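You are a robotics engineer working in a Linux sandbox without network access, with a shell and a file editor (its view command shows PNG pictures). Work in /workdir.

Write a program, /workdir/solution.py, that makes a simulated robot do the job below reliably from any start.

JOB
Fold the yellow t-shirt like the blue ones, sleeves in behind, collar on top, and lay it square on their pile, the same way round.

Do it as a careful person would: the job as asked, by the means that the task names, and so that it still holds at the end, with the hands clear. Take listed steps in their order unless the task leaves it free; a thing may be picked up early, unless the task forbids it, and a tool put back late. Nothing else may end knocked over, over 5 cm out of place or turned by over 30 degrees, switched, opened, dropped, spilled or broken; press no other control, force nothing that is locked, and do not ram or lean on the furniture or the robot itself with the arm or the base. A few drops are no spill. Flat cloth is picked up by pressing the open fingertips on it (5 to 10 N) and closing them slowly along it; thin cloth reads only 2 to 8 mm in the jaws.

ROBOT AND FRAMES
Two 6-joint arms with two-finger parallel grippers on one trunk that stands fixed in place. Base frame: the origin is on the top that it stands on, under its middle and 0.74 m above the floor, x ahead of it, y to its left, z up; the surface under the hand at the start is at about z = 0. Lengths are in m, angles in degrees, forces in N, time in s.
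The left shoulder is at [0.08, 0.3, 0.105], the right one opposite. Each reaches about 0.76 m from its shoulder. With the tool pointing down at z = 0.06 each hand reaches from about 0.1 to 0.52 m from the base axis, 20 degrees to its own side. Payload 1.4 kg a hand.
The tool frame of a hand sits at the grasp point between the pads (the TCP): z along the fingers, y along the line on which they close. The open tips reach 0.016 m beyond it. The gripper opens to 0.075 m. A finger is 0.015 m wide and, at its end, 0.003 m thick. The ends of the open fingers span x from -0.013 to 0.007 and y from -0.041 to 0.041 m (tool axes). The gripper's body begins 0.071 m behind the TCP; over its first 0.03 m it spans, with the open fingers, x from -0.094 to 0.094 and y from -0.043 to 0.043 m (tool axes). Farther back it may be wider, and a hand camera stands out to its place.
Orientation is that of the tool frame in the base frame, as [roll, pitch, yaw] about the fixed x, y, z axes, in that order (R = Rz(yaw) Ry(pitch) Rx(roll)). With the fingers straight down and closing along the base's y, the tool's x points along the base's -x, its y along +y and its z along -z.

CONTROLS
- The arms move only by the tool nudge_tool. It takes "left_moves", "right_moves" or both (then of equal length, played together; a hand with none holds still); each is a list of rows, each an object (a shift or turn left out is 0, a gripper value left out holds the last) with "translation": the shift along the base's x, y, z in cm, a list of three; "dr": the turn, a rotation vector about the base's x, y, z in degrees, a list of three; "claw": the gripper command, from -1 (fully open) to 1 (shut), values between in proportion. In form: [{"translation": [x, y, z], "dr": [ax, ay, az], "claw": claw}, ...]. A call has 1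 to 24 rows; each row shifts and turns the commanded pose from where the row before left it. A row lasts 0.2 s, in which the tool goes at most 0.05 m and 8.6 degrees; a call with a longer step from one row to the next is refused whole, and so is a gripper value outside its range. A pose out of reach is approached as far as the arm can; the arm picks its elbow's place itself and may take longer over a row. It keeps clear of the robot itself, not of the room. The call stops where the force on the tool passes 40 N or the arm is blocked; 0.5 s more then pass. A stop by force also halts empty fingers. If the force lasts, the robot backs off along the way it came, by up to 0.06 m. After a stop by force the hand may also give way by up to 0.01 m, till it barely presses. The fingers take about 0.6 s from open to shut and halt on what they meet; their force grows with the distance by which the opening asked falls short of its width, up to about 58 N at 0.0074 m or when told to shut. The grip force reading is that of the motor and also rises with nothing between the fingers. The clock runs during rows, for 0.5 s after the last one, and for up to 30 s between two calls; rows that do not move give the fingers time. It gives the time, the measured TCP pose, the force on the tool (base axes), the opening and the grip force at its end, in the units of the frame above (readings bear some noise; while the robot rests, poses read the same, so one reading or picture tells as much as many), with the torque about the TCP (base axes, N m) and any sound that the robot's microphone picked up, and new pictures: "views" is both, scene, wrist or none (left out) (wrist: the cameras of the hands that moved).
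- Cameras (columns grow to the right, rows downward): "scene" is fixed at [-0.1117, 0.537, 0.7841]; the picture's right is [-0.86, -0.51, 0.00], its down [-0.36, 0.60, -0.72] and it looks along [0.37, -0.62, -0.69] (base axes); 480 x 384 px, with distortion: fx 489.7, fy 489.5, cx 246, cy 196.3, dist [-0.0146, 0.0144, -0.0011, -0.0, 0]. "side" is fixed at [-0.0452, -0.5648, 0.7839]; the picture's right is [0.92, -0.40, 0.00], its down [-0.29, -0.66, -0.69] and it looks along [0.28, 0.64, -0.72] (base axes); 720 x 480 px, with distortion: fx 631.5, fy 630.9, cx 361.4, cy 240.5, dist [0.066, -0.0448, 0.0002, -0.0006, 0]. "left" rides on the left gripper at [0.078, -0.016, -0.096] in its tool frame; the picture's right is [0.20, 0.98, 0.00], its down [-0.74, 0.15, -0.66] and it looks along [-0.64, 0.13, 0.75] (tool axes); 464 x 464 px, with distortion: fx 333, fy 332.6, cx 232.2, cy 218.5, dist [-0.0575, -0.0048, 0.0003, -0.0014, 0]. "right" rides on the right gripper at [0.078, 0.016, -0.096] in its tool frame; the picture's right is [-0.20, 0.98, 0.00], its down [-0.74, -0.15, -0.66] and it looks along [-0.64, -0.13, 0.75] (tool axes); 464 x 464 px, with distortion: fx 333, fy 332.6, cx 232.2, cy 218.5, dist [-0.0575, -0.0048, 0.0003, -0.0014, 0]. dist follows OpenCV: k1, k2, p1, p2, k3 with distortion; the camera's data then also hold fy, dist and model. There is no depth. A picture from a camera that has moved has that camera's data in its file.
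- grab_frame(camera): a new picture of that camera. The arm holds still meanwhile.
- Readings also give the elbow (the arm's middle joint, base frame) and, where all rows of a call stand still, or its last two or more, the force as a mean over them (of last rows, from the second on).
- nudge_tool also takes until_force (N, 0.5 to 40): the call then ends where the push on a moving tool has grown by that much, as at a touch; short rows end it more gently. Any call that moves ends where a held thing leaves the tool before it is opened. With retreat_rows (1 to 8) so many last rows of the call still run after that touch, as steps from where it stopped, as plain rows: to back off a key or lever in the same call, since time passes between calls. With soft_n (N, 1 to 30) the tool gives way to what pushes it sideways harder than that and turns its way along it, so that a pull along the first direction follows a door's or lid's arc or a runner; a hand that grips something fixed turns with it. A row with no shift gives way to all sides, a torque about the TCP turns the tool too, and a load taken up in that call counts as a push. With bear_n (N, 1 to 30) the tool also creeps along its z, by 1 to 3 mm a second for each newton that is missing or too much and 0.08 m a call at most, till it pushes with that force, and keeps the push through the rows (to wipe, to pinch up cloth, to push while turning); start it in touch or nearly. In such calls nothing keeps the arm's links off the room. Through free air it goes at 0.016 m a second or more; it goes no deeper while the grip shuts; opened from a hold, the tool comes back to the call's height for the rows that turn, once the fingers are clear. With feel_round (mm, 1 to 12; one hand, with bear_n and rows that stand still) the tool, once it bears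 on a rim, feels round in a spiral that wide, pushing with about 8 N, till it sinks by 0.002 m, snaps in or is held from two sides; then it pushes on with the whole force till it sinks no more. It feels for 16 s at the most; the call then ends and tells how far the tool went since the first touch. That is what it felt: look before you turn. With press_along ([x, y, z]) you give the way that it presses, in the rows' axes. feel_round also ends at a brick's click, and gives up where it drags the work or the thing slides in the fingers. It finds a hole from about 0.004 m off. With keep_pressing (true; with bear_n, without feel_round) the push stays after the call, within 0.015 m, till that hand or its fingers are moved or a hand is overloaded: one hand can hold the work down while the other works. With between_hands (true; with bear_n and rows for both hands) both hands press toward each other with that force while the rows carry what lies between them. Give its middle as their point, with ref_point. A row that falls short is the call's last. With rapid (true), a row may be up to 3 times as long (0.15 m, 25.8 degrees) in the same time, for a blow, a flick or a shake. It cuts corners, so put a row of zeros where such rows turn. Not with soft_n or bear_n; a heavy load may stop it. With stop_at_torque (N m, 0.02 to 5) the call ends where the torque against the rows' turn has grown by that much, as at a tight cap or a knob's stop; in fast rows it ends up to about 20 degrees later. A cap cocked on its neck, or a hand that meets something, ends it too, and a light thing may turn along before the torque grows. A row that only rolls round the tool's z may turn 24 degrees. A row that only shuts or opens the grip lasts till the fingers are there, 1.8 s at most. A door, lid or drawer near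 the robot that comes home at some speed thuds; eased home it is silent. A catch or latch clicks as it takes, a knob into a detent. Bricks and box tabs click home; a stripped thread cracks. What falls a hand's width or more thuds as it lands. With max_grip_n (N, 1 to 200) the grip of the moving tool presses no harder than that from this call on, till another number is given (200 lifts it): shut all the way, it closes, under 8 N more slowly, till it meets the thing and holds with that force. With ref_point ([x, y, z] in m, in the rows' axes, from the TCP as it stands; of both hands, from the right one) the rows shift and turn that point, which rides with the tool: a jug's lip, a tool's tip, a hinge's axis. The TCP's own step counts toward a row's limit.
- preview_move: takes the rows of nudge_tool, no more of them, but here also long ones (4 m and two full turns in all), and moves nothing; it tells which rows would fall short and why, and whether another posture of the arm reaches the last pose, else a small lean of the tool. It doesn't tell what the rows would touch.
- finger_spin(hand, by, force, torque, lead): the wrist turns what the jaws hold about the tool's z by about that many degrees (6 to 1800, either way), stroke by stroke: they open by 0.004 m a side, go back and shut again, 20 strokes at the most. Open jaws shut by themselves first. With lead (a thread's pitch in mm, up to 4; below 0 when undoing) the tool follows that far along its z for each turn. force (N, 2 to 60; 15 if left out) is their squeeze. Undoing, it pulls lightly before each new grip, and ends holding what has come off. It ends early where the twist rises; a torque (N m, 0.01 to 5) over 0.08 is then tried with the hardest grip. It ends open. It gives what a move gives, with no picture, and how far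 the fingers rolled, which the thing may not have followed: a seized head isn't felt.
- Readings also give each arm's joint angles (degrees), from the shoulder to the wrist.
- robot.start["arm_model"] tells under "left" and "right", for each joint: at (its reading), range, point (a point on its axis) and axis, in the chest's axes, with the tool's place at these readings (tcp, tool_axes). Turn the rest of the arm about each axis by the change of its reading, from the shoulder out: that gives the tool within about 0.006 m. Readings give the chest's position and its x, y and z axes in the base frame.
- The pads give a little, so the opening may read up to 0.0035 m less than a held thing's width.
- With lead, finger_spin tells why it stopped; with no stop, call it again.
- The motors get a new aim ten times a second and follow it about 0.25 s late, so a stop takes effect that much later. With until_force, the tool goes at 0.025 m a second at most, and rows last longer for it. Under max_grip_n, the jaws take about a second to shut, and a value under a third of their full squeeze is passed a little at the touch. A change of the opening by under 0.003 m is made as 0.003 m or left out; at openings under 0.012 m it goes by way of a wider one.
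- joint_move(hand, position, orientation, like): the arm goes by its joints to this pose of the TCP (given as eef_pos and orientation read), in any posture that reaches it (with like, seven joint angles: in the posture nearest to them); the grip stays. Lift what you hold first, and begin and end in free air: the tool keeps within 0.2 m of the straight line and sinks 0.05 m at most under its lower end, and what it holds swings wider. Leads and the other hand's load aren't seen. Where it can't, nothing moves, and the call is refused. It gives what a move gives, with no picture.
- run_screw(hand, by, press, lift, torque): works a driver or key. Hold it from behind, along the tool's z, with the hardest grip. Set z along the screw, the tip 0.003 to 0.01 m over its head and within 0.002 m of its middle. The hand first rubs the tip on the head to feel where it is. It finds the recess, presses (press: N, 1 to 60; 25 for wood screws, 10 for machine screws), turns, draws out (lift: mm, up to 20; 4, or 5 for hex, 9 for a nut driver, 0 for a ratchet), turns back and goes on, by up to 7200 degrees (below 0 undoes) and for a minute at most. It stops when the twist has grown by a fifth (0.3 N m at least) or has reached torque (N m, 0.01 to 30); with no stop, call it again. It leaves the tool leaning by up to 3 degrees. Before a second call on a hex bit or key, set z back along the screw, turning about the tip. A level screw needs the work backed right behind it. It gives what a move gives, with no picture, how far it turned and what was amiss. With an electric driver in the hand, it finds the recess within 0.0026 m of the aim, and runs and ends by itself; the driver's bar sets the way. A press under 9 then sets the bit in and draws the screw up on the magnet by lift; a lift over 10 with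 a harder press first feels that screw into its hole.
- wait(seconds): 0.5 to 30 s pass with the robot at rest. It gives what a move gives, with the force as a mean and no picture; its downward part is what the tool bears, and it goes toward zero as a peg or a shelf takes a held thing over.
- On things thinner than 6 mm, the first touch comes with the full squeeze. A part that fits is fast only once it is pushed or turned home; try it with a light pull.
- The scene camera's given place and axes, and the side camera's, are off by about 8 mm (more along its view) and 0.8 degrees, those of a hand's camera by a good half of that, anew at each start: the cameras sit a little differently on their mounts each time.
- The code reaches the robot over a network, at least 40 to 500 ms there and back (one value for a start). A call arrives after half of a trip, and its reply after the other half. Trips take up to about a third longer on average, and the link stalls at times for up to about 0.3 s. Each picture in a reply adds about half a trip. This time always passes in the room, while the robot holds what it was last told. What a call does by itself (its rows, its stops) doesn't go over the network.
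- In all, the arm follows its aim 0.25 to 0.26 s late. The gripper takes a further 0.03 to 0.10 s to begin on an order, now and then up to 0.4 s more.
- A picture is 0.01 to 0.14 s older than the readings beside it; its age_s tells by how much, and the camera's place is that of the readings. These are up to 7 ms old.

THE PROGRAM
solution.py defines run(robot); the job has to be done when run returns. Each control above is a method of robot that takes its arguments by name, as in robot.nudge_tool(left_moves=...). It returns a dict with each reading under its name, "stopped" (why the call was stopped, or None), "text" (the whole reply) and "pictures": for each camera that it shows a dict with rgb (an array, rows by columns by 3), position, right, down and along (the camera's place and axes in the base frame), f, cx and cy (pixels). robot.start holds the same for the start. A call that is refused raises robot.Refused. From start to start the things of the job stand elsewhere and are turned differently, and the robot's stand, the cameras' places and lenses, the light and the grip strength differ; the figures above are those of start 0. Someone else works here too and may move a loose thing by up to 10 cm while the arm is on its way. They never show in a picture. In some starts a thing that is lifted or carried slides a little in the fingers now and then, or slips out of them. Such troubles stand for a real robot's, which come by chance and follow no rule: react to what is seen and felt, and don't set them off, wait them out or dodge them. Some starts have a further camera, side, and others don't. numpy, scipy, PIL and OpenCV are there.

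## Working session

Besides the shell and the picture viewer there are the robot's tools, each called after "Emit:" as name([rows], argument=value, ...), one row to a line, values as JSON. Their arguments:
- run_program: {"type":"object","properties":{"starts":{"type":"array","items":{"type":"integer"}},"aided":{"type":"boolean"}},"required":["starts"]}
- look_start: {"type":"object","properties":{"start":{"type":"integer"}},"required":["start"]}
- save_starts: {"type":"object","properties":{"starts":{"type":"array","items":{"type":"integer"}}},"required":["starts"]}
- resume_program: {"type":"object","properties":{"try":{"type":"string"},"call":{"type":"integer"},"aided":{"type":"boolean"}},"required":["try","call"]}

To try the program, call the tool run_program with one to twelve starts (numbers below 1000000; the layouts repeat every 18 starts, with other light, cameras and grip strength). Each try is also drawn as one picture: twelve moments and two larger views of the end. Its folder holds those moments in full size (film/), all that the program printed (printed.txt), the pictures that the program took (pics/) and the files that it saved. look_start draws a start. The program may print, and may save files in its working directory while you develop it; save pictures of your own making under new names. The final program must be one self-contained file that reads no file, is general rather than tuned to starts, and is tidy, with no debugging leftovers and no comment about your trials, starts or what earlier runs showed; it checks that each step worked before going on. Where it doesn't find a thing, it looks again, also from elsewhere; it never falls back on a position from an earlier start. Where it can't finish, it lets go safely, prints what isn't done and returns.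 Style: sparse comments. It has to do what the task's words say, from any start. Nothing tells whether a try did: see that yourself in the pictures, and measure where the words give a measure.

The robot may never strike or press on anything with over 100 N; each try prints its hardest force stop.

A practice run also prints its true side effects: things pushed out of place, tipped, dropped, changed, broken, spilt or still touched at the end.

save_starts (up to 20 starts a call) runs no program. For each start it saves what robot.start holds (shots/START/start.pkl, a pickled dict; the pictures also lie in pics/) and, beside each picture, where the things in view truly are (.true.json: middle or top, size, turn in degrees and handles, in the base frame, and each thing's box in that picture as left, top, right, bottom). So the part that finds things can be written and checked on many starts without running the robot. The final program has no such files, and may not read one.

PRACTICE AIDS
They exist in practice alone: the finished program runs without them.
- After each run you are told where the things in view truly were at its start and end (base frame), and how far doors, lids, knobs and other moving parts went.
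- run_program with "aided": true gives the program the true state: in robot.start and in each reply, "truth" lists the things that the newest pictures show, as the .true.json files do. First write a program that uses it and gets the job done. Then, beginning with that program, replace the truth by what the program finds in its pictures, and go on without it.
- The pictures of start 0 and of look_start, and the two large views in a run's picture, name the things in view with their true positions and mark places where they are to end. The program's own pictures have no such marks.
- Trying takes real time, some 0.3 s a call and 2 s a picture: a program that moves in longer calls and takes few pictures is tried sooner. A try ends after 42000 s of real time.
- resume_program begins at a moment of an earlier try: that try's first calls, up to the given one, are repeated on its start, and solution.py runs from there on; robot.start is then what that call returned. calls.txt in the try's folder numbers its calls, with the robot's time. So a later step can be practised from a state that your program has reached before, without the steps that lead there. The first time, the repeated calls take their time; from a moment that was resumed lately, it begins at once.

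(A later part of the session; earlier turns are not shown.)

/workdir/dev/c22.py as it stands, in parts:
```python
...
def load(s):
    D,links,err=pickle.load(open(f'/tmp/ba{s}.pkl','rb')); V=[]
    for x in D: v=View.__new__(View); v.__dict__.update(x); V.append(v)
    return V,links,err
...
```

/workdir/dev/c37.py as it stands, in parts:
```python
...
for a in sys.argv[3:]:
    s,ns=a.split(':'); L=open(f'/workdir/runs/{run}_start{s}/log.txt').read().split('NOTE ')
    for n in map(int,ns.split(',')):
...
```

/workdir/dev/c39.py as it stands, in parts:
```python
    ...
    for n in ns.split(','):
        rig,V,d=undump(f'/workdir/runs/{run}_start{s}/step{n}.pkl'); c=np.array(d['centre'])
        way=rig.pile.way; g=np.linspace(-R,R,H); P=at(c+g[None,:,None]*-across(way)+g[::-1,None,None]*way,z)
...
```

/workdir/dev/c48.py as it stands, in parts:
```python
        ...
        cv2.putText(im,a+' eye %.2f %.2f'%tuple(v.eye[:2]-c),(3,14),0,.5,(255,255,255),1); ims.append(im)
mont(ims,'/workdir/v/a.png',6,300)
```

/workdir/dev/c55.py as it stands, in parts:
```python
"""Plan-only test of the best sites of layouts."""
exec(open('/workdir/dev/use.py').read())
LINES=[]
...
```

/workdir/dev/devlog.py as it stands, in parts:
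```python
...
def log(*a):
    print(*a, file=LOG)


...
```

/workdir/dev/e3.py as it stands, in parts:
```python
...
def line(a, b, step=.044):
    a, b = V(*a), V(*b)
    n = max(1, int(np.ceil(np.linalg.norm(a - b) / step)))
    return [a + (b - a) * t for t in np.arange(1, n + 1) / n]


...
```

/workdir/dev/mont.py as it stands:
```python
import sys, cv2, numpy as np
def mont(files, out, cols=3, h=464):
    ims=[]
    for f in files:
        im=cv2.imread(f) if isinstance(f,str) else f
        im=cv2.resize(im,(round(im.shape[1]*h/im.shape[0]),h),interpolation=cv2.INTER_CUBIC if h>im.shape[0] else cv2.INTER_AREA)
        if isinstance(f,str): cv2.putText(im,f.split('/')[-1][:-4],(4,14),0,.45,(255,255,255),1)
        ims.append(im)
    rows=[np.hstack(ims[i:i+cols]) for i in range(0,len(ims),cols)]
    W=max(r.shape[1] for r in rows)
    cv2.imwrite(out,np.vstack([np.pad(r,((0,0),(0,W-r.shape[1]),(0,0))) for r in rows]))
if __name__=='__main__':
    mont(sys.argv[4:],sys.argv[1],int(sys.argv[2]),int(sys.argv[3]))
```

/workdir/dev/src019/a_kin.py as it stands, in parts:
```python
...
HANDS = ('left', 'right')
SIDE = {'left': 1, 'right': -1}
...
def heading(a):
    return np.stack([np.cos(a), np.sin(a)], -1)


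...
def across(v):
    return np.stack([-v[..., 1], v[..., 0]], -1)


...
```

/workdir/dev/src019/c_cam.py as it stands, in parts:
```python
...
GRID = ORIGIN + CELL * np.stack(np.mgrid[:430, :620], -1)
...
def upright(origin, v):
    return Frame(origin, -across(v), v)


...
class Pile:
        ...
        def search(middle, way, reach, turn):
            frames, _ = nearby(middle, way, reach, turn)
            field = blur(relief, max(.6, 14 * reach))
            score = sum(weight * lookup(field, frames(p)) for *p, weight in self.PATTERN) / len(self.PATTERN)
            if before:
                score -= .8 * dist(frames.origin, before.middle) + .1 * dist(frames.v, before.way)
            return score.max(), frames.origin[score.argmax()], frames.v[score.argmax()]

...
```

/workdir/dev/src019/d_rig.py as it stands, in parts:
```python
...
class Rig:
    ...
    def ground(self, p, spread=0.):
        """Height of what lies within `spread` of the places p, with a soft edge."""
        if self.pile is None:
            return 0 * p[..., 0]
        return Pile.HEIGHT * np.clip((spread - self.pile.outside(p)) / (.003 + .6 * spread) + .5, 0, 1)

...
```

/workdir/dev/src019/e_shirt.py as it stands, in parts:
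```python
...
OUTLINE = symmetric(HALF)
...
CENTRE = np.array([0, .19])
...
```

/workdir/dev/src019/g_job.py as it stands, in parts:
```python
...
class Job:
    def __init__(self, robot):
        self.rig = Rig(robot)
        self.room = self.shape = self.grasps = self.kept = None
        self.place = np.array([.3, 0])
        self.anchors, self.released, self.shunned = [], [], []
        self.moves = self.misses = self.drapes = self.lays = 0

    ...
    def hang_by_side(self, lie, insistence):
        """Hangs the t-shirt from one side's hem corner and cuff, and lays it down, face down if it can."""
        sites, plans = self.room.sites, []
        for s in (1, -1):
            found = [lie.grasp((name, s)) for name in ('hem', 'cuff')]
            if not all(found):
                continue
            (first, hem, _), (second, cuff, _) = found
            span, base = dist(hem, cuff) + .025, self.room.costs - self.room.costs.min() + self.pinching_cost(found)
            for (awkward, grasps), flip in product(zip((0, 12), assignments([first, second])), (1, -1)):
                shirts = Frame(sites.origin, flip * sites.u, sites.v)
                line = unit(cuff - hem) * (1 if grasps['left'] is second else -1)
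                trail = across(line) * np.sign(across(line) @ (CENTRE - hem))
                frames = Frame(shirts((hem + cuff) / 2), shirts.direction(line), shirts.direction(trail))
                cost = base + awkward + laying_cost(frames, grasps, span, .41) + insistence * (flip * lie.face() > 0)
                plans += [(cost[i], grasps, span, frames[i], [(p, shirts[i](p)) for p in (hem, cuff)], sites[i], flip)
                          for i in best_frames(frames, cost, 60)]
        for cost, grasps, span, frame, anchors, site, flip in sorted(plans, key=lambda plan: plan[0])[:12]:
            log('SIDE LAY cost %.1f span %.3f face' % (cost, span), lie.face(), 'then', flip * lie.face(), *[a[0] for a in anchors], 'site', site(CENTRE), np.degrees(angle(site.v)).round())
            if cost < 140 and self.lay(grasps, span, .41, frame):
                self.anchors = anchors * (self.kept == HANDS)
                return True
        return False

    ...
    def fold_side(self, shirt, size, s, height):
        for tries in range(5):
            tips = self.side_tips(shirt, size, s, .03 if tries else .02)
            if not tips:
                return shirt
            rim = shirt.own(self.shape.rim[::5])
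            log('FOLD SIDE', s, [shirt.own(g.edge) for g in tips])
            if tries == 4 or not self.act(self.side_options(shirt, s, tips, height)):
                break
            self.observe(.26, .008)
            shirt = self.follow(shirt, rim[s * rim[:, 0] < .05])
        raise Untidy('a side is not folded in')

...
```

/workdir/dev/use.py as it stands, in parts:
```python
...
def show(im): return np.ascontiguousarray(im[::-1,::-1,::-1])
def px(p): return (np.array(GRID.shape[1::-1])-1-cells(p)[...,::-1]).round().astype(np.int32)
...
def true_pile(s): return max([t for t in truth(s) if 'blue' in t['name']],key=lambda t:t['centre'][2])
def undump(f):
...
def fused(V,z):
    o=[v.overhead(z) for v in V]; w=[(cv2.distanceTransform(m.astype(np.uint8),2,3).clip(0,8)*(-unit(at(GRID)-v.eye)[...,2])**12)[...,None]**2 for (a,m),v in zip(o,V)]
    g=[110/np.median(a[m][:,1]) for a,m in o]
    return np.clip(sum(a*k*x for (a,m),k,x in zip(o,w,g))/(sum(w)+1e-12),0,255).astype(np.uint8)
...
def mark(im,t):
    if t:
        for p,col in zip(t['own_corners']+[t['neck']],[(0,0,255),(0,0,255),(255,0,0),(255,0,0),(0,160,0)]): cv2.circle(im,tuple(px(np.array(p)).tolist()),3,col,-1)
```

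View /workdir/runs/019_start225/film.png

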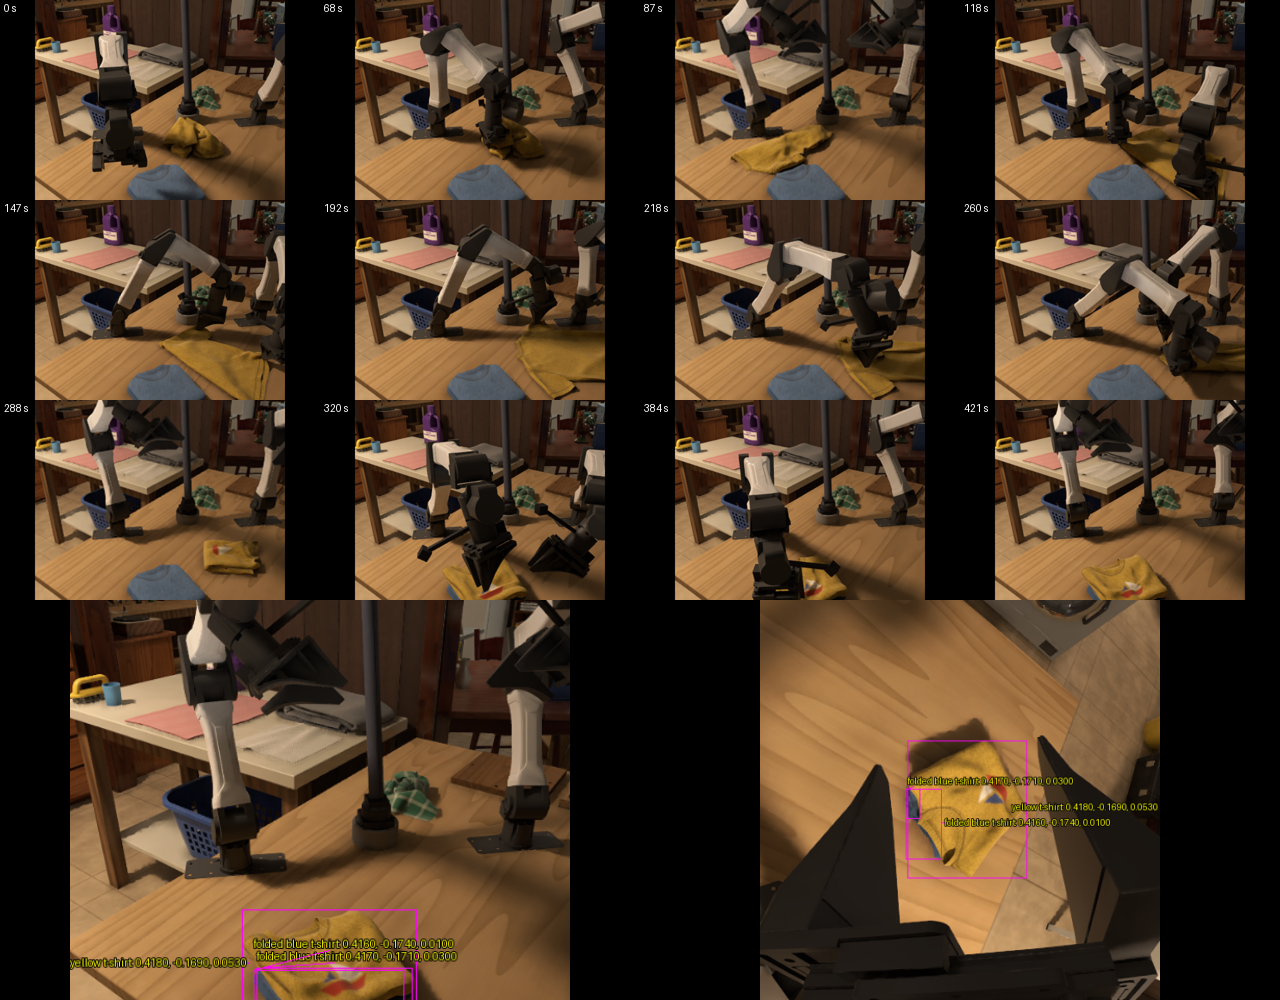

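```bash
cd /workdir; export OMP_NUM_THREADS=1 OPENBLAS_NUM_THREADS=1; cat > dev/c46.py <<'E'
"""before / after pairs in the packet's own way; after at height z with true pile"""
exec(open('/workdir/dev/use.py').read())
import re
run=sys.argv[1]; H=int(sys.argv[2]); ims=[]; R=float(os.environ.get('R',.16))
def cut(im,o,v):
    u=-across(v); M=cv2.getAffineTransform(np.float32([px(o),px(o+R*u),px(o+R*v)]),np.float32([(H/2,H/2),(H,H/2),(H/2,0)]))
    return cv2.warpAffine(im,M,(H,H),flags=cv2.INTER_CUBIC),lambda p:tuple((np.array([(p[:2]-o)@u,-(p[:2]-o)@v])/R*H/2+H/2).round().astype(int).tolist())
for a in sys.argv[3:]:
    s,ns=a.split(':'); L=open(f'/workdir/runs/{run}_start{s}/log.txt').read().split('NOTE ')
    for n in ns.split(','):
        only=n.endswith('a'); n=int(n.rstrip('a'))
        rig,V,d=undump(f'/workdir/runs/{run}_start{s}/step{n}.pkl'); G=d['grasps']; rel=d['released']
        if not only:
            rig,V,d=undump(f'/workdir/runs/{run}_start{s}/step{n-1}.pkl'); v=list(G.values())[0][1]
            im,f=cut(show(fused(V,rig.ground(GRID)+.018)),d['centre'],v)
            for h,(e,_) in G.items(): cv2.circle(im,f(e),4,(0,0,255) if h=='left' else (255,0,0),-1)
            t=d['truth']
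            if t:
                for p in t['corners']: cv2.circle(im,f(np.array(p)),3,(255,255,255),-1)
                for p in t['own_corners']: cv2.circle(im,f(np.array(p)),3,(255,0,255),1)
                cv2.circle(im,f(np.array(t['neck'])),4,(0,200,0),-1); cv2.putText(im,'top %.3f neck z %.3f'%(t['top_z'],t['neck'][2]),(3,H-5),0,.45,(255,255,255),1)
            cv2.putText(im,'%s.%d'%(s,n-1),(3,14),0,.5,(255,255,255),1); ims.append(im)
        rig,V,d=undump(f'/workdir/runs/{run}_start{s}/step{n}.pkl'); est=rig.pile; B=sorted([x for x in d['all'] or [] if 'blue' in x['name']],key=lambda x:-x['centre'][2])
        B=B or [true_pile(int(s)%18)]
        P=upright(np.array(B[0]['centre'][:2]),heading(np.radians(B[0]['yaw']+90)))
        im,f=cut(show(fused(V,.054)),P.origin,P.v); C=np.array([(-1,-1),(1,-1),(1,1),(-1,1)])*(.0875,.0985)
        cv2.polylines(im,[np.array([f(P(c)) for c in C])],True,(255,255,255),1)
        cv2.polylines(im,[np.array([f(upright(est.middle,est.way)(c)) for c in C])],True,(255,255,0),1)
        for p,col in zip(rel,[(0,0,255),(255,0,0)]): cv2.circle(im,f(np.array(p)),4,col,-1)
        t=d['truth']; cv2.putText(im,'%s.%d'%(s,n),(3,14),0,.5,(255,255,255),1)
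        if t:
            for p in t['corners']: cv2.circle(im,f(np.array(p)),3,(255,255,255),-1)
            for p in t['own_corners']: cv2.circle(im,f(np.array(p)),3,(255,0,255),1)
            cv2.circle(im,f(np.array(t['neck'])),4,(0,200,0),-1); cv2.putText(im,'top %.3f neck z %.3f'%(t['top_z'],t['neck'][2]),(3,H-5),0,.45,(255,255,255),1)
        ims.append(im)
mont(ims,'/workdir/v/a.png',int(os.environ.get('C',6)),H)
E
C=4 python3 dev/c46.py 019 330 219:14 225:7 228:13 216:29 229:9 232:26; python3 - <<'E'
import pickle
d=pickle.load(open('/workdir/runs/019_start225/step7.pkl','rb')); print(d['all'])
E
```

```text
[{'name': 'yellow t-shirt', 'centre': [0.421, -0.168, 0.054], 'corners': [[0.487, -0.07, 0.065], [0.321, -0.1, 0.05], [0.363, -0.288, 0.065], [0.531, -0.216, 0.055]], 'top_z': 0.077, 'own_corners': [[0.356, -0.232, 0.042], [0.345, -0.135, 0.049], [0.365, -0.186, 0.047], [0.351, -0.161, 0.053]], 'lies_open': 0.29, 'neck': [0.332, -0.209, 0.042]}, {'name': 'folded blue t-shirt', 'centre': [0.417, -0.171, 0.03], 'size': [0.18, 0.199, 0.02], 'yaw': 111.0, 'tilt': 0, 'foot_top_z': [0.02, 0.041]}, {'name': 'folded blue t-shirt', 'centre': [0.416, -0.174, 0.01], 'size': [0.18, 0.199, 0.02], 'yaw': 108.0, 'tilt': 0, 'foot_top_z': [-0.002, 0.022]}]
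```

View /workdir/v/a.png

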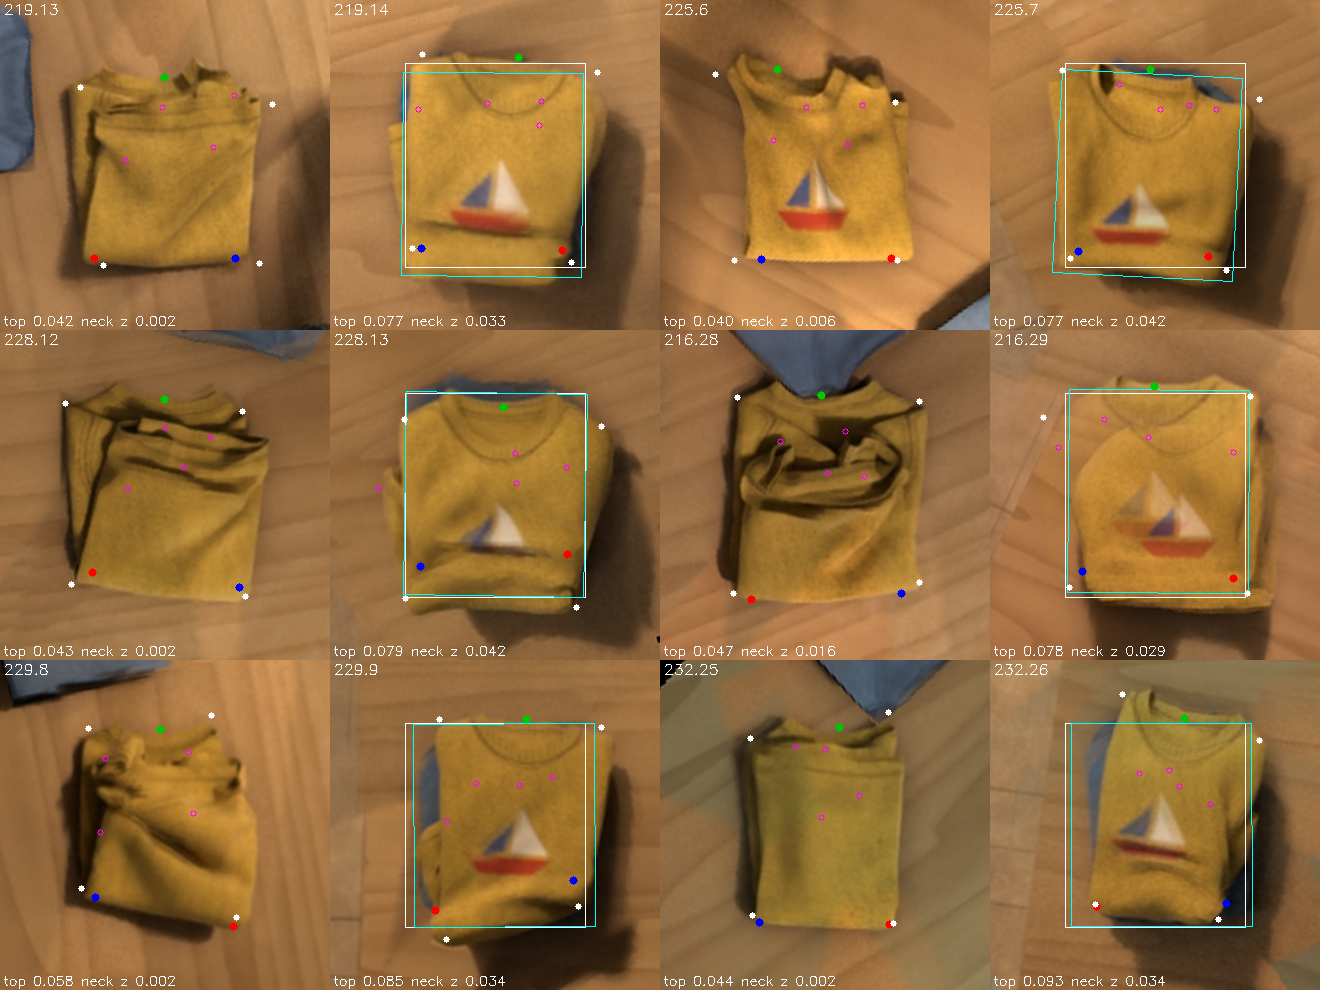

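```bash
cd /workdir; export OMP_NUM_THREADS=1 OPENBLAS_NUM_THREADS=1; C=4 python3 dev/c46.py 019 330 240:10 245:18 249:11 236:15 242:8,29 248:13,30
```

```text
(no output)
```

View /workdir/v/a.png

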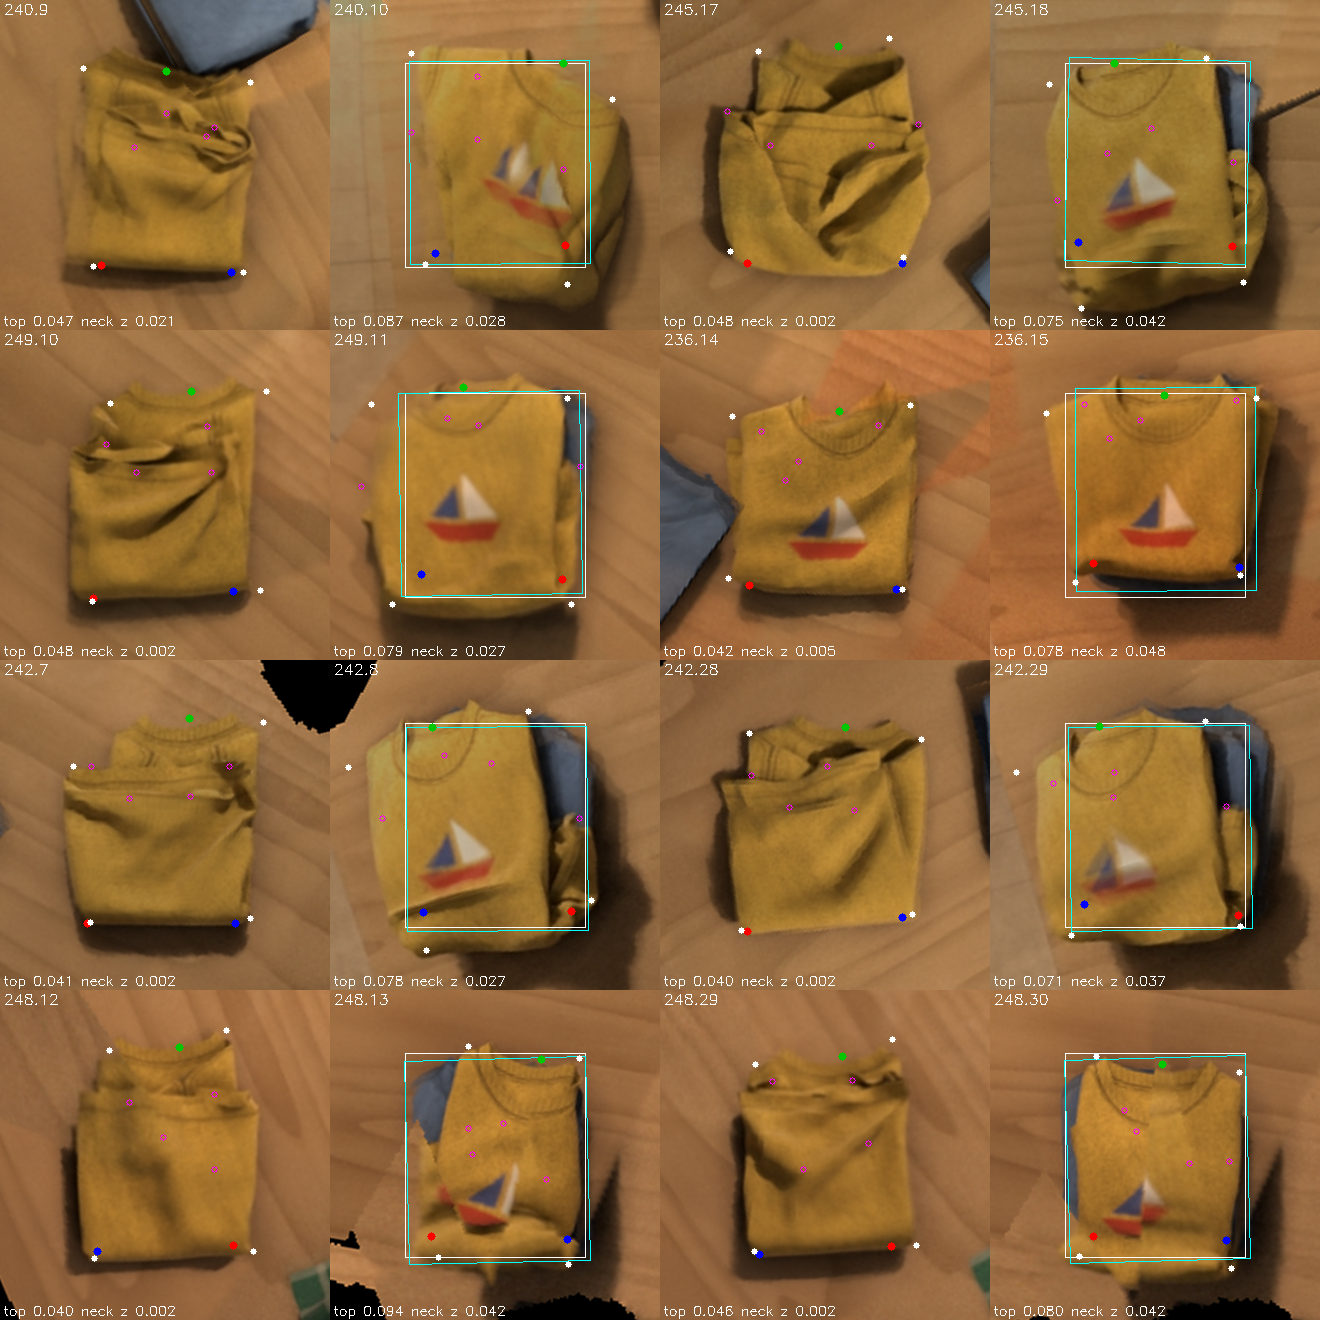

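```bash
cd /workdir; export OMP_NUM_THREADS=1 OPENBLAS_NUM_THREADS=1; cat > dev/c56.py <<'E'
"""half folds: strip and packet in the same frame (held end at the bottom)"""
exec(open('/workdir/dev/use.py').read())
import re
run=sys.argv[1]; H=int(sys.argv[2]); ims=[]; W=int(H*.52); S=H/.56
for s in sys.argv[3:]:
    L=open(f'/workdir/runs/{run}_start{s}/log.txt').read().split('NOTE ')
    for n in range(1,len(L)-1):
        if '\nHALF\n' not in L[n] or 'MISSED' in L[n]: continue
        how=re.findall(r'HALVING (\w+) (\S+)',L[n])[-1]
        rig,V,d=undump(f'/workdir/runs/{run}_start{s}/step{n}.pkl'); G=d['grasps']; v=G['left'][1]; u=-across(v); o=(G['left'][0]+G['right'][0])/2+(.18-float(how[1])/2)*v
        f=lambda p:tuple((np.array([(np.array(p[:2])-o)@u,-(np.array(p[:2])-o)@v])*S+(W/2,H/2)).round().astype(int).tolist())
        M=cv2.getAffineTransform(np.float32([px(o),px(o+.2*u),px(o+.2*v)]),np.float32([f(o),f(o+.2*u),f(o+.2*v)]))
        for k in (n-1,n):
            rig,V,e=undump(f'/workdir/runs/{run}_start{s}/step{k}.pkl'); im=cv2.warpAffine(show(fused(V,rig.ground(GRID)+(.01 if k<n else .02))),M,(W,H),flags=cv2.INTER_CUBIC)
            cv2.line(im,(W//2,0),(W//2,H),(255,255,255),1)
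            for p,c in zip([G[h][0] for h in HANDS] if k<n else d['released'],[(0,0,255),(255,0,0)]): cv2.circle(im,f(p),4,c,-1)
            t=e['truth']
            if t:
                for p in t['own_corners']: cv2.circle(im,f(p),3,(255,0,255),1)
                cv2.circle(im,f(t['neck']),3,(0,200,0),-1)
            cv2.putText(im,'%s.%d'%(s,k) if k<n else how[0]+' '+how[1],(3,14),0,.5,(255,255,255),1); ims.append(im)
C=int(os.environ.get('C',8)); ims+=[0*ims[0]]*(-len(ims)%C)
cv2.imwrite('/workdir/v/a.png',np.vstack([np.hstack(ims[i:i+C]) for i in range(0,len(ims),C)]))
E
python3 dev/c56.py 019 380 219 225 228 216 229 232 240 245 249 236 242 248
```

```text
(no output)
```

View /workdir/v/a.png

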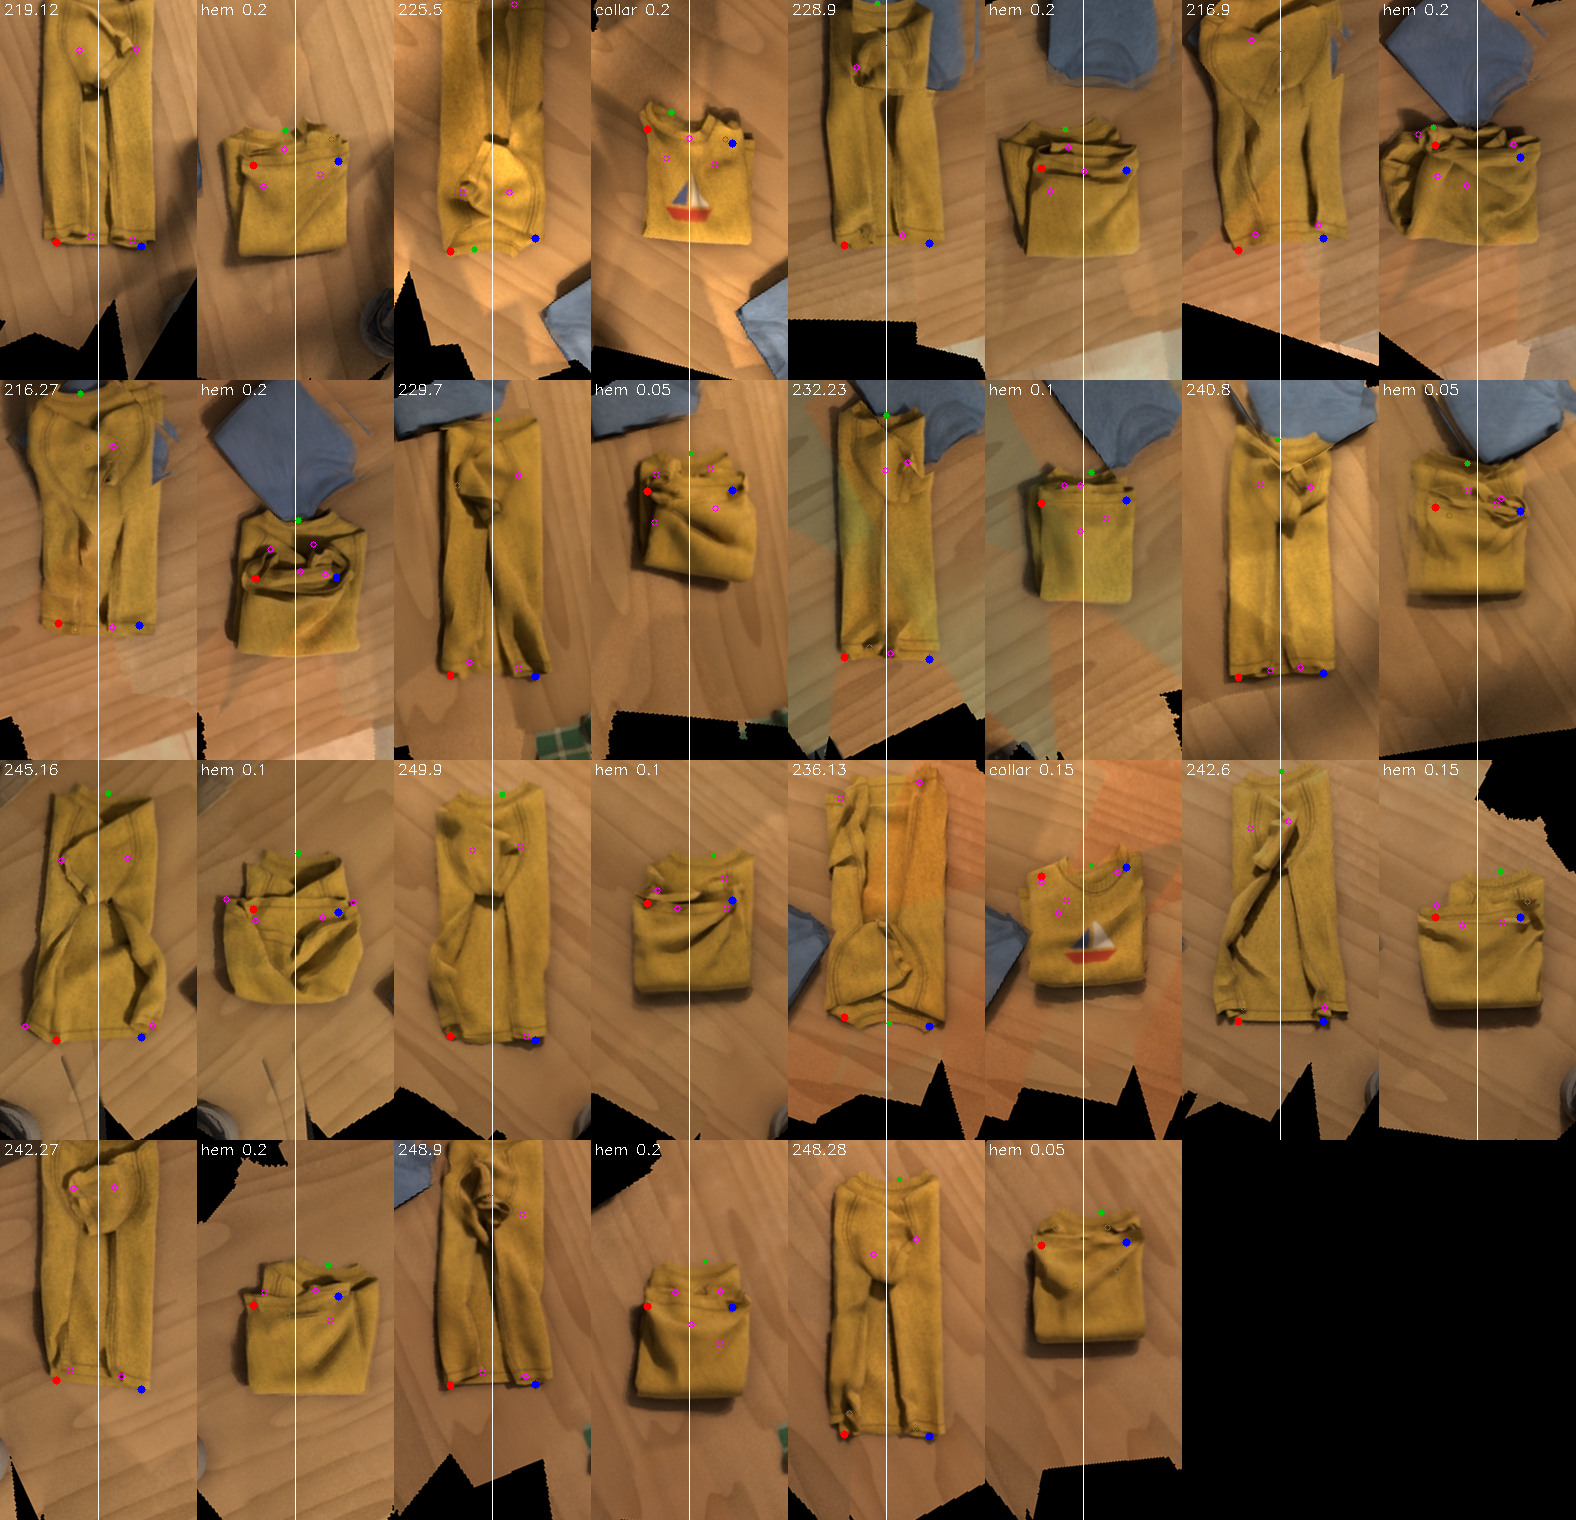

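```bash
cd /workdir; export OMP_NUM_THREADS=1 OPENBLAS_NUM_THREADS=1; cat > dev/c57.py <<'E'
"""side folds in the frame of the flat shirt"""
exec(open('/workdir/dev/use.py').read())
import re
run=sys.argv[1]; H=int(sys.argv[2]); ims=[]; S=H/.46
for a in sys.argv[3:]:
    s,_,which=a.partition(':'); L=open(f'/workdir/runs/{run}_start{s}/log.txt').read().split('NOTE ')[1:]
    firsts=[n for n in range(len(L)) if 'FOLD SIDE' in L[n] and 'LIE' in L[n]]
    for n in ([firsts[int(i)] for i in which.split(',')] if which else firsts):
        m=re.search(r'at \[\s*(\S+)\s+(\S+?)\s*\] (\S+)',[l for l in L[n].split('\n') if l.startswith('LIE')][0]); o=np.array([float(m[1]),float(m[2])]); v=heading(np.radians(float(m[3]))); u=-across(v); k=n
        while k<len(L):
            W=int(S*(.5 if k==n else .38 if k==n+1 else .27))
            f=lambda p:tuple((np.array([(np.array(p[:2])-o)@u,-(np.array(p[:2])-o)@v])*S+(W/2,H/2)).round().astype(int).tolist())
            M=cv2.getAffineTransform(np.float32([px(o),px(o+.2*u),px(o+.2*v)]),np.float32([f(o),f(o+.2*u),f(o+.2*v)]))
            rig,V,e=undump(f'/workdir/runs/{run}_start{s}/step{k}.pkl'); im=cv2.warpAffine(show(fused(V,rig.ground(GRID)+(.005 if k==n else .01))),M,(W,H),flags=cv2.INTER_CUBIC)
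            for x in (-.087,.087): cv2.line(im,f(o+x*u-.3*v),f(o+x*u+.3*v),(255,255,255),1)
            if k>n:
                for p in e['released']: cv2.circle(im,f(p),3,(0,0,255),-1)
            more='FOLD SIDE' in L[k]
            if more and k+1<len(L):
                for g in pickle.load(open(f'/workdir/runs/{run}_start{s}/step{k+1}.pkl','rb'))['grasps'].values(): cv2.arrowedLine(im,f(g[0]),f(g[0]+.03*g[1]),(255,0,0),2)
            t=e['truth']
            if t:
                for p in t['own_corners']: cv2.circle(im,f(p),3,(255,0,255),1)
                cv2.circle(im,f(t['neck']),3,(0,200,0),-1)
            cv2.putText(im,'%s.%d'%(s,k),(3,14),0,.5,(255,255,255),1); ims.append(im); k+=1
            if not more: break
T=int(os.environ.get('T',1560)); rows=[[]]
for im in ims:
    if sum(x.shape[1] for x in rows[-1])+im.shape[1]>T: rows.append([])
    rows[-1].append(im)
cv2.imwrite('/workdir/v/a.png',np.vstack([np.pad(np.hstack(r),((0,0),(0,T-sum(x.shape[1] for x in r)),(0,0))) for r in rows]))
E
python3 dev/c57.py 019 300 219 225 228 216 229 232
```

```text
(no output)
```

View /workdir/v/a.png

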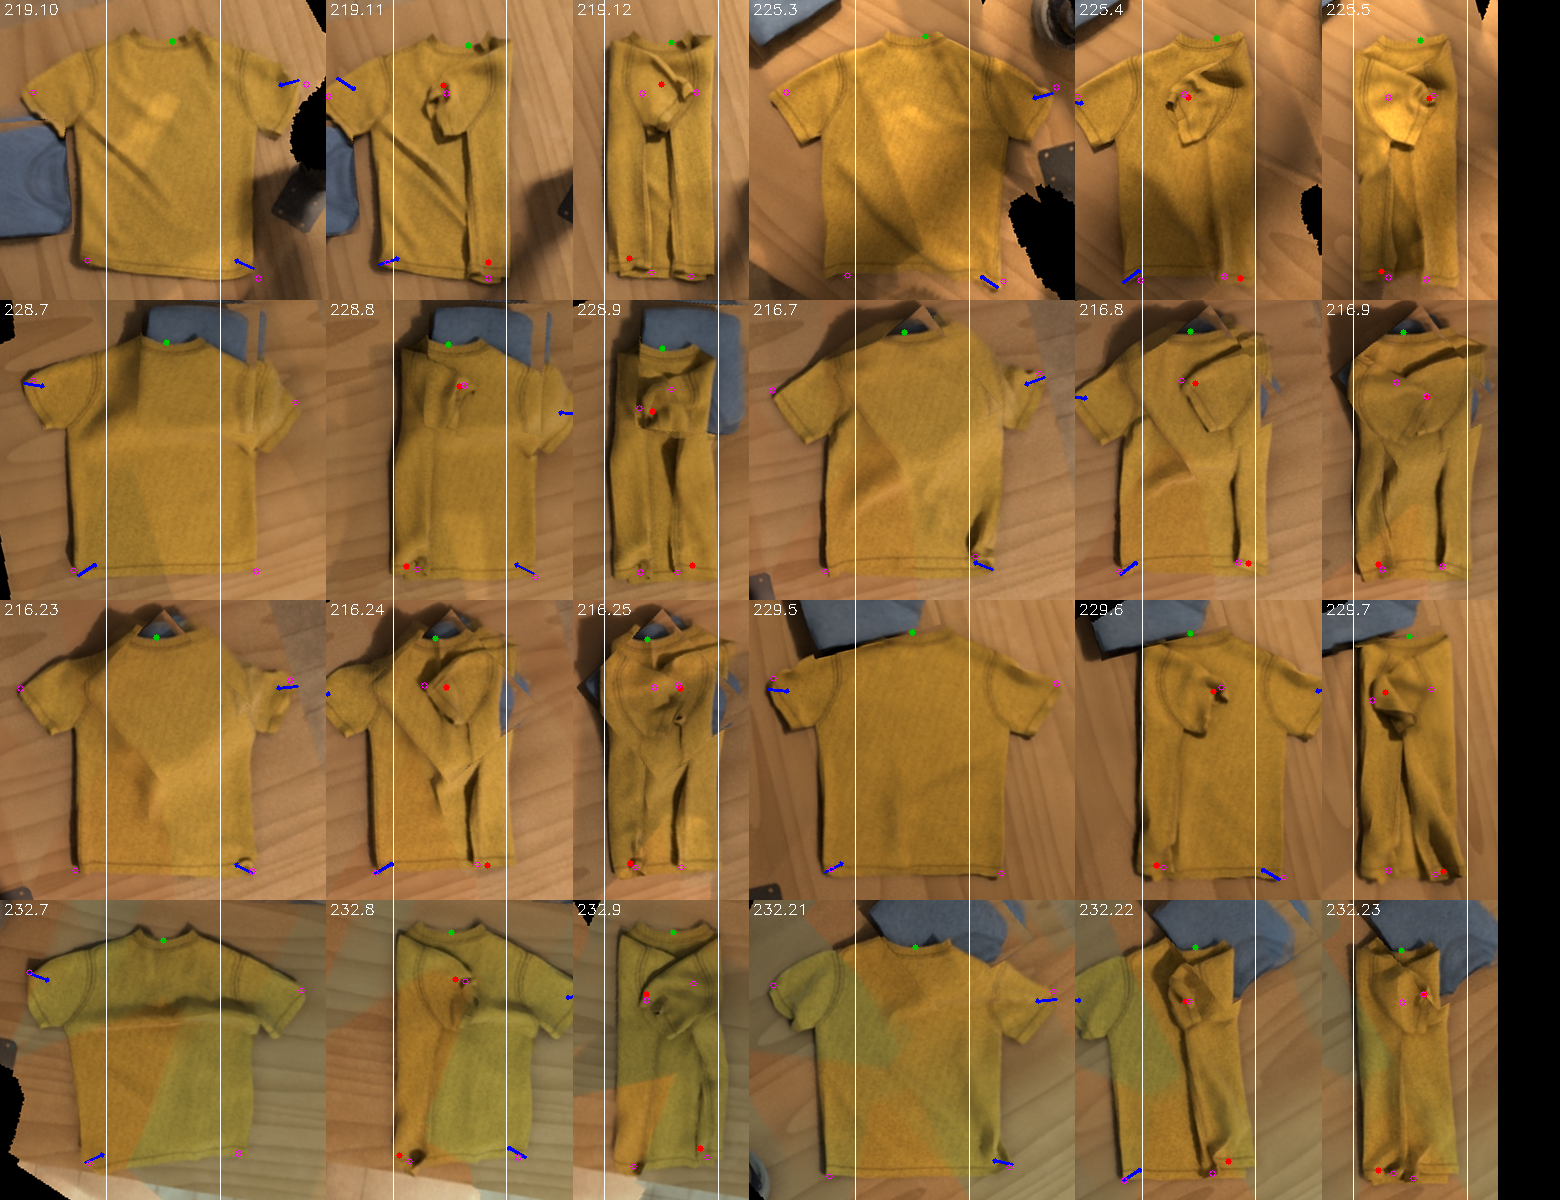

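```bash
cd /workdir; export OMP_NUM_THREADS=1 OPENBLAS_NUM_THREADS=1; python3 dev/c57.py 019 290 240:0 245 249 236 242 248
```

```text
(no output)
```

View /workdir/v/a.png

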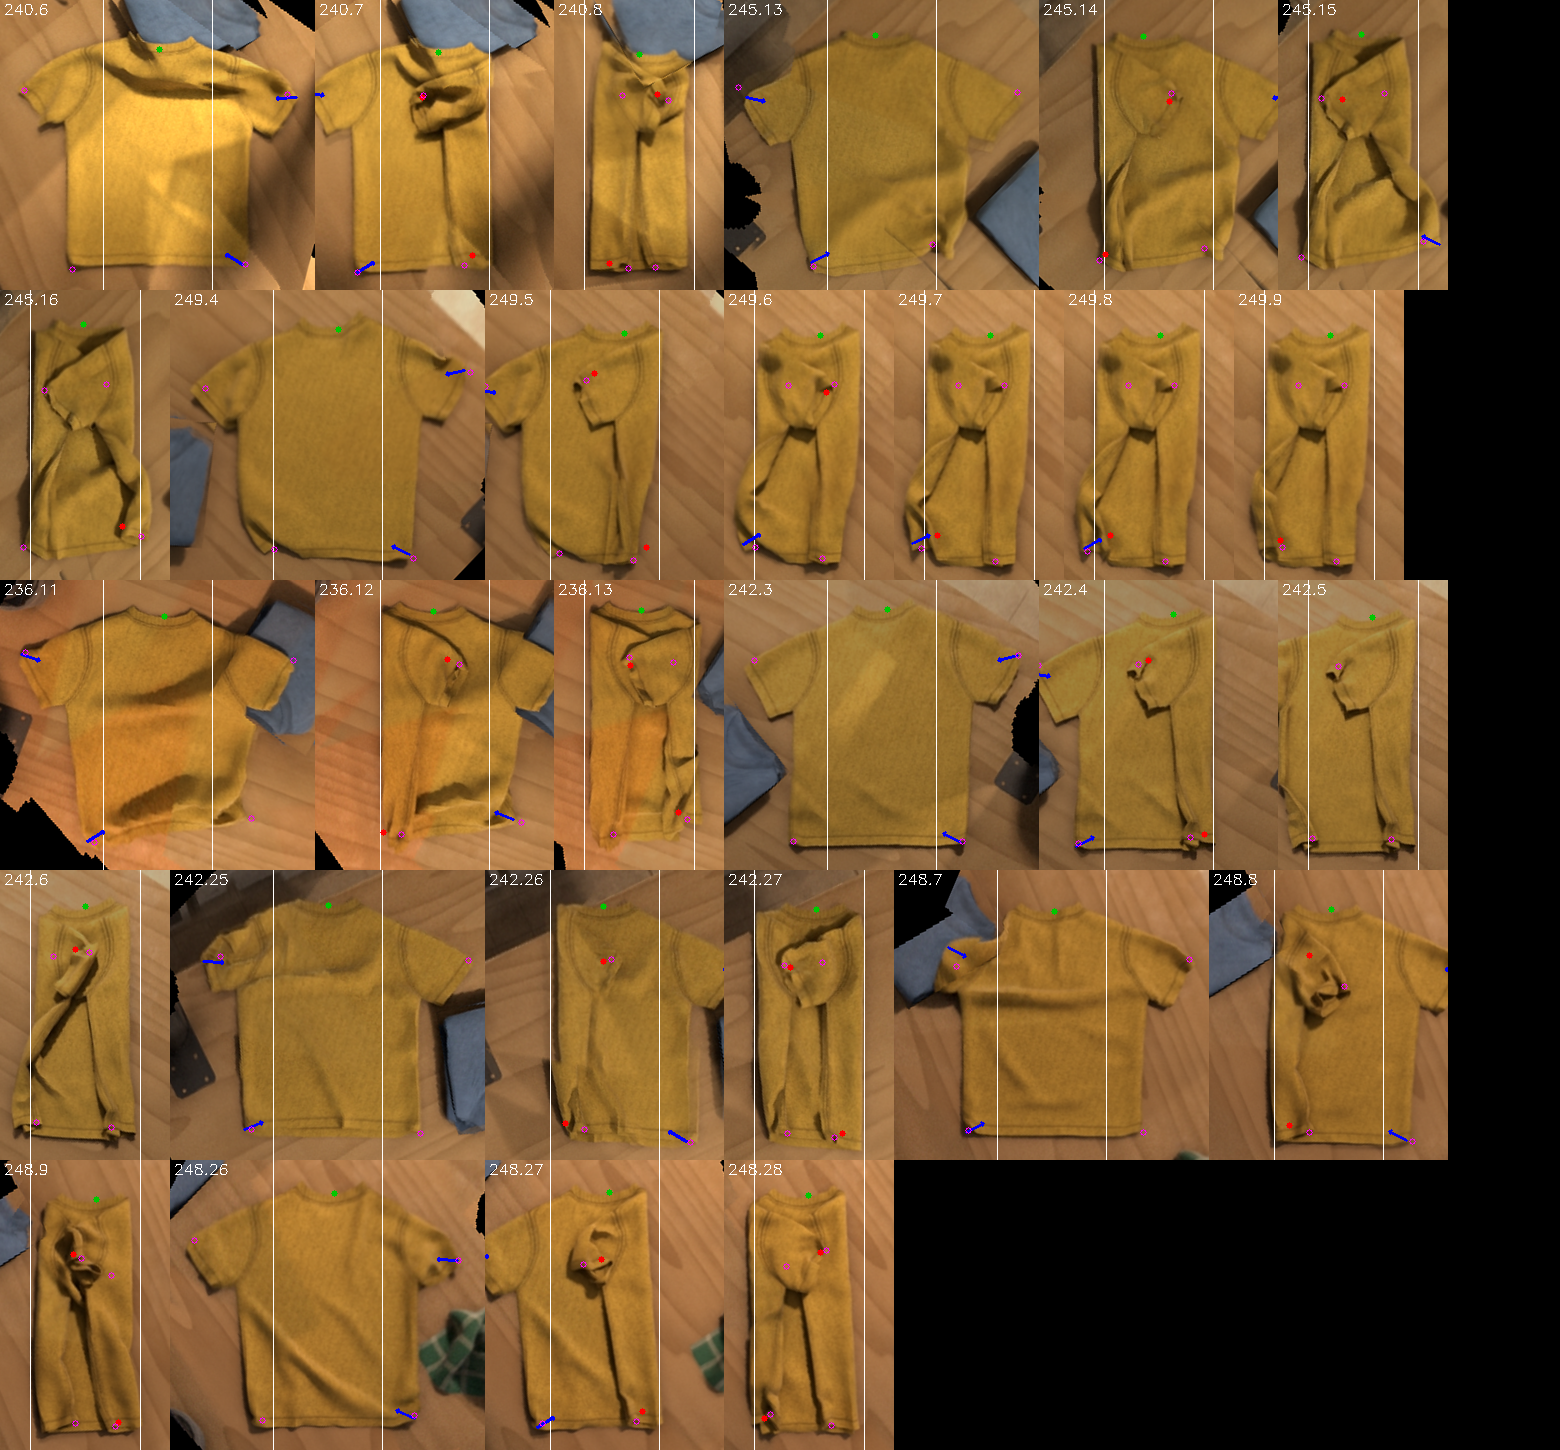

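```bash
cd /workdir; export OMP_NUM_THREADS=1 OPENBLAS_NUM_THREADS=1; cat > dev/c58.py <<'E'
"""side lays, each shown in the frame of its planned site with the held side on the right"""
exec(open('/workdir/dev/use.py').read())
import re
run=sys.argv[1]; H=int(sys.argv[2]); ims=[]; S=H/.5; W=int(S*.56)
for a in sys.argv[3:]:
    s,_,which=a.partition(':'); L=open(f'/workdir/runs/{run}_start{s}/log.txt').read().split('NOTE ')[1:]
    for n in range(len(L)-1):
        if which and n+1 not in eval('range(%s)'%which.replace('_',',')): continue
        ls=[l for l in L[n].split('\n') if l.startswith(('SIDE LAY','PAIR','TIPS'))]
        if not ls or not ls[-1].startswith('SIDE'): continue
        rig,V,e=undump(f'/workdir/runs/{run}_start{s}/step{n+1}.pkl')
        m=re.search(r'site \[\s*(\S+)\s+(\S+?)\s*\] (\S+)',ls[-1]); o=np.array([float(m[1]),float(m[2])]); v=heading(np.radians(float(m[3]))); u=-across(v)
        if not len(e['released']): continue
        u=u*np.sign((np.mean(e['released'],0)-o)@u)
        f=lambda p:tuple((np.array([(np.array(p[:2])-o)@u,-(np.array(p[:2])-o)@v])*S+(W/2,H/2)).round().astype(int).tolist())
        M=cv2.getAffineTransform(np.float32([px(o),px(o+.2*u),px(o+.2*v)]),np.float32([f(o),f(o+.2*u),f(o+.2*v)]))
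        im=show(fused(V,rig.ground(GRID)+.005)); im=cv2.warpAffine(cv2.GaussianBlur(im,(0,0),.6),M,(W,H),flags=cv2.INTER_CUBIC)
        cv2.polylines(im,[np.array([f(o+p[0]*u+p[1]*v) for p in OUTLINE-CENTRE])],True,(200,200,200),1)
        for p in e['released']: cv2.circle(im,f(p),3,(0,0,255),-1)
        t=e['truth']
        if t:
            for p in t['own_corners']: cv2.circle(im,f(p),3,(255,0,255),1)
            cv2.circle(im,f(t['neck']),3,(0,200,0),-1)
        r=re.search(r'rough (\S+)',L[n+1]); sp=re.search(r'span (\S+)',ls[-1])[1]
        cv2.putText(im,'%s.%d r%s'%(s,n+1,r and r[1]),(3,12),0,.42,(255,255,255),1); cv2.putText(im,'%s %s'%(sp,t and t['lies_open']),(3,H-4),0,.42,(255,255,255),1); ims.append(im)
C=int(os.environ.get('C',7)); ims+=[0*ims[0]]*(-len(ims)%C)
cv2.imwrite('/workdir/v/a.png',np.vstack([np.hstack(ims[i:i+C]) for i in range(0,len(ims),C)]))
E
python3 dev/c58.py 019 200 219 225 228 216 229 232 236
```

```text
(no output)
```

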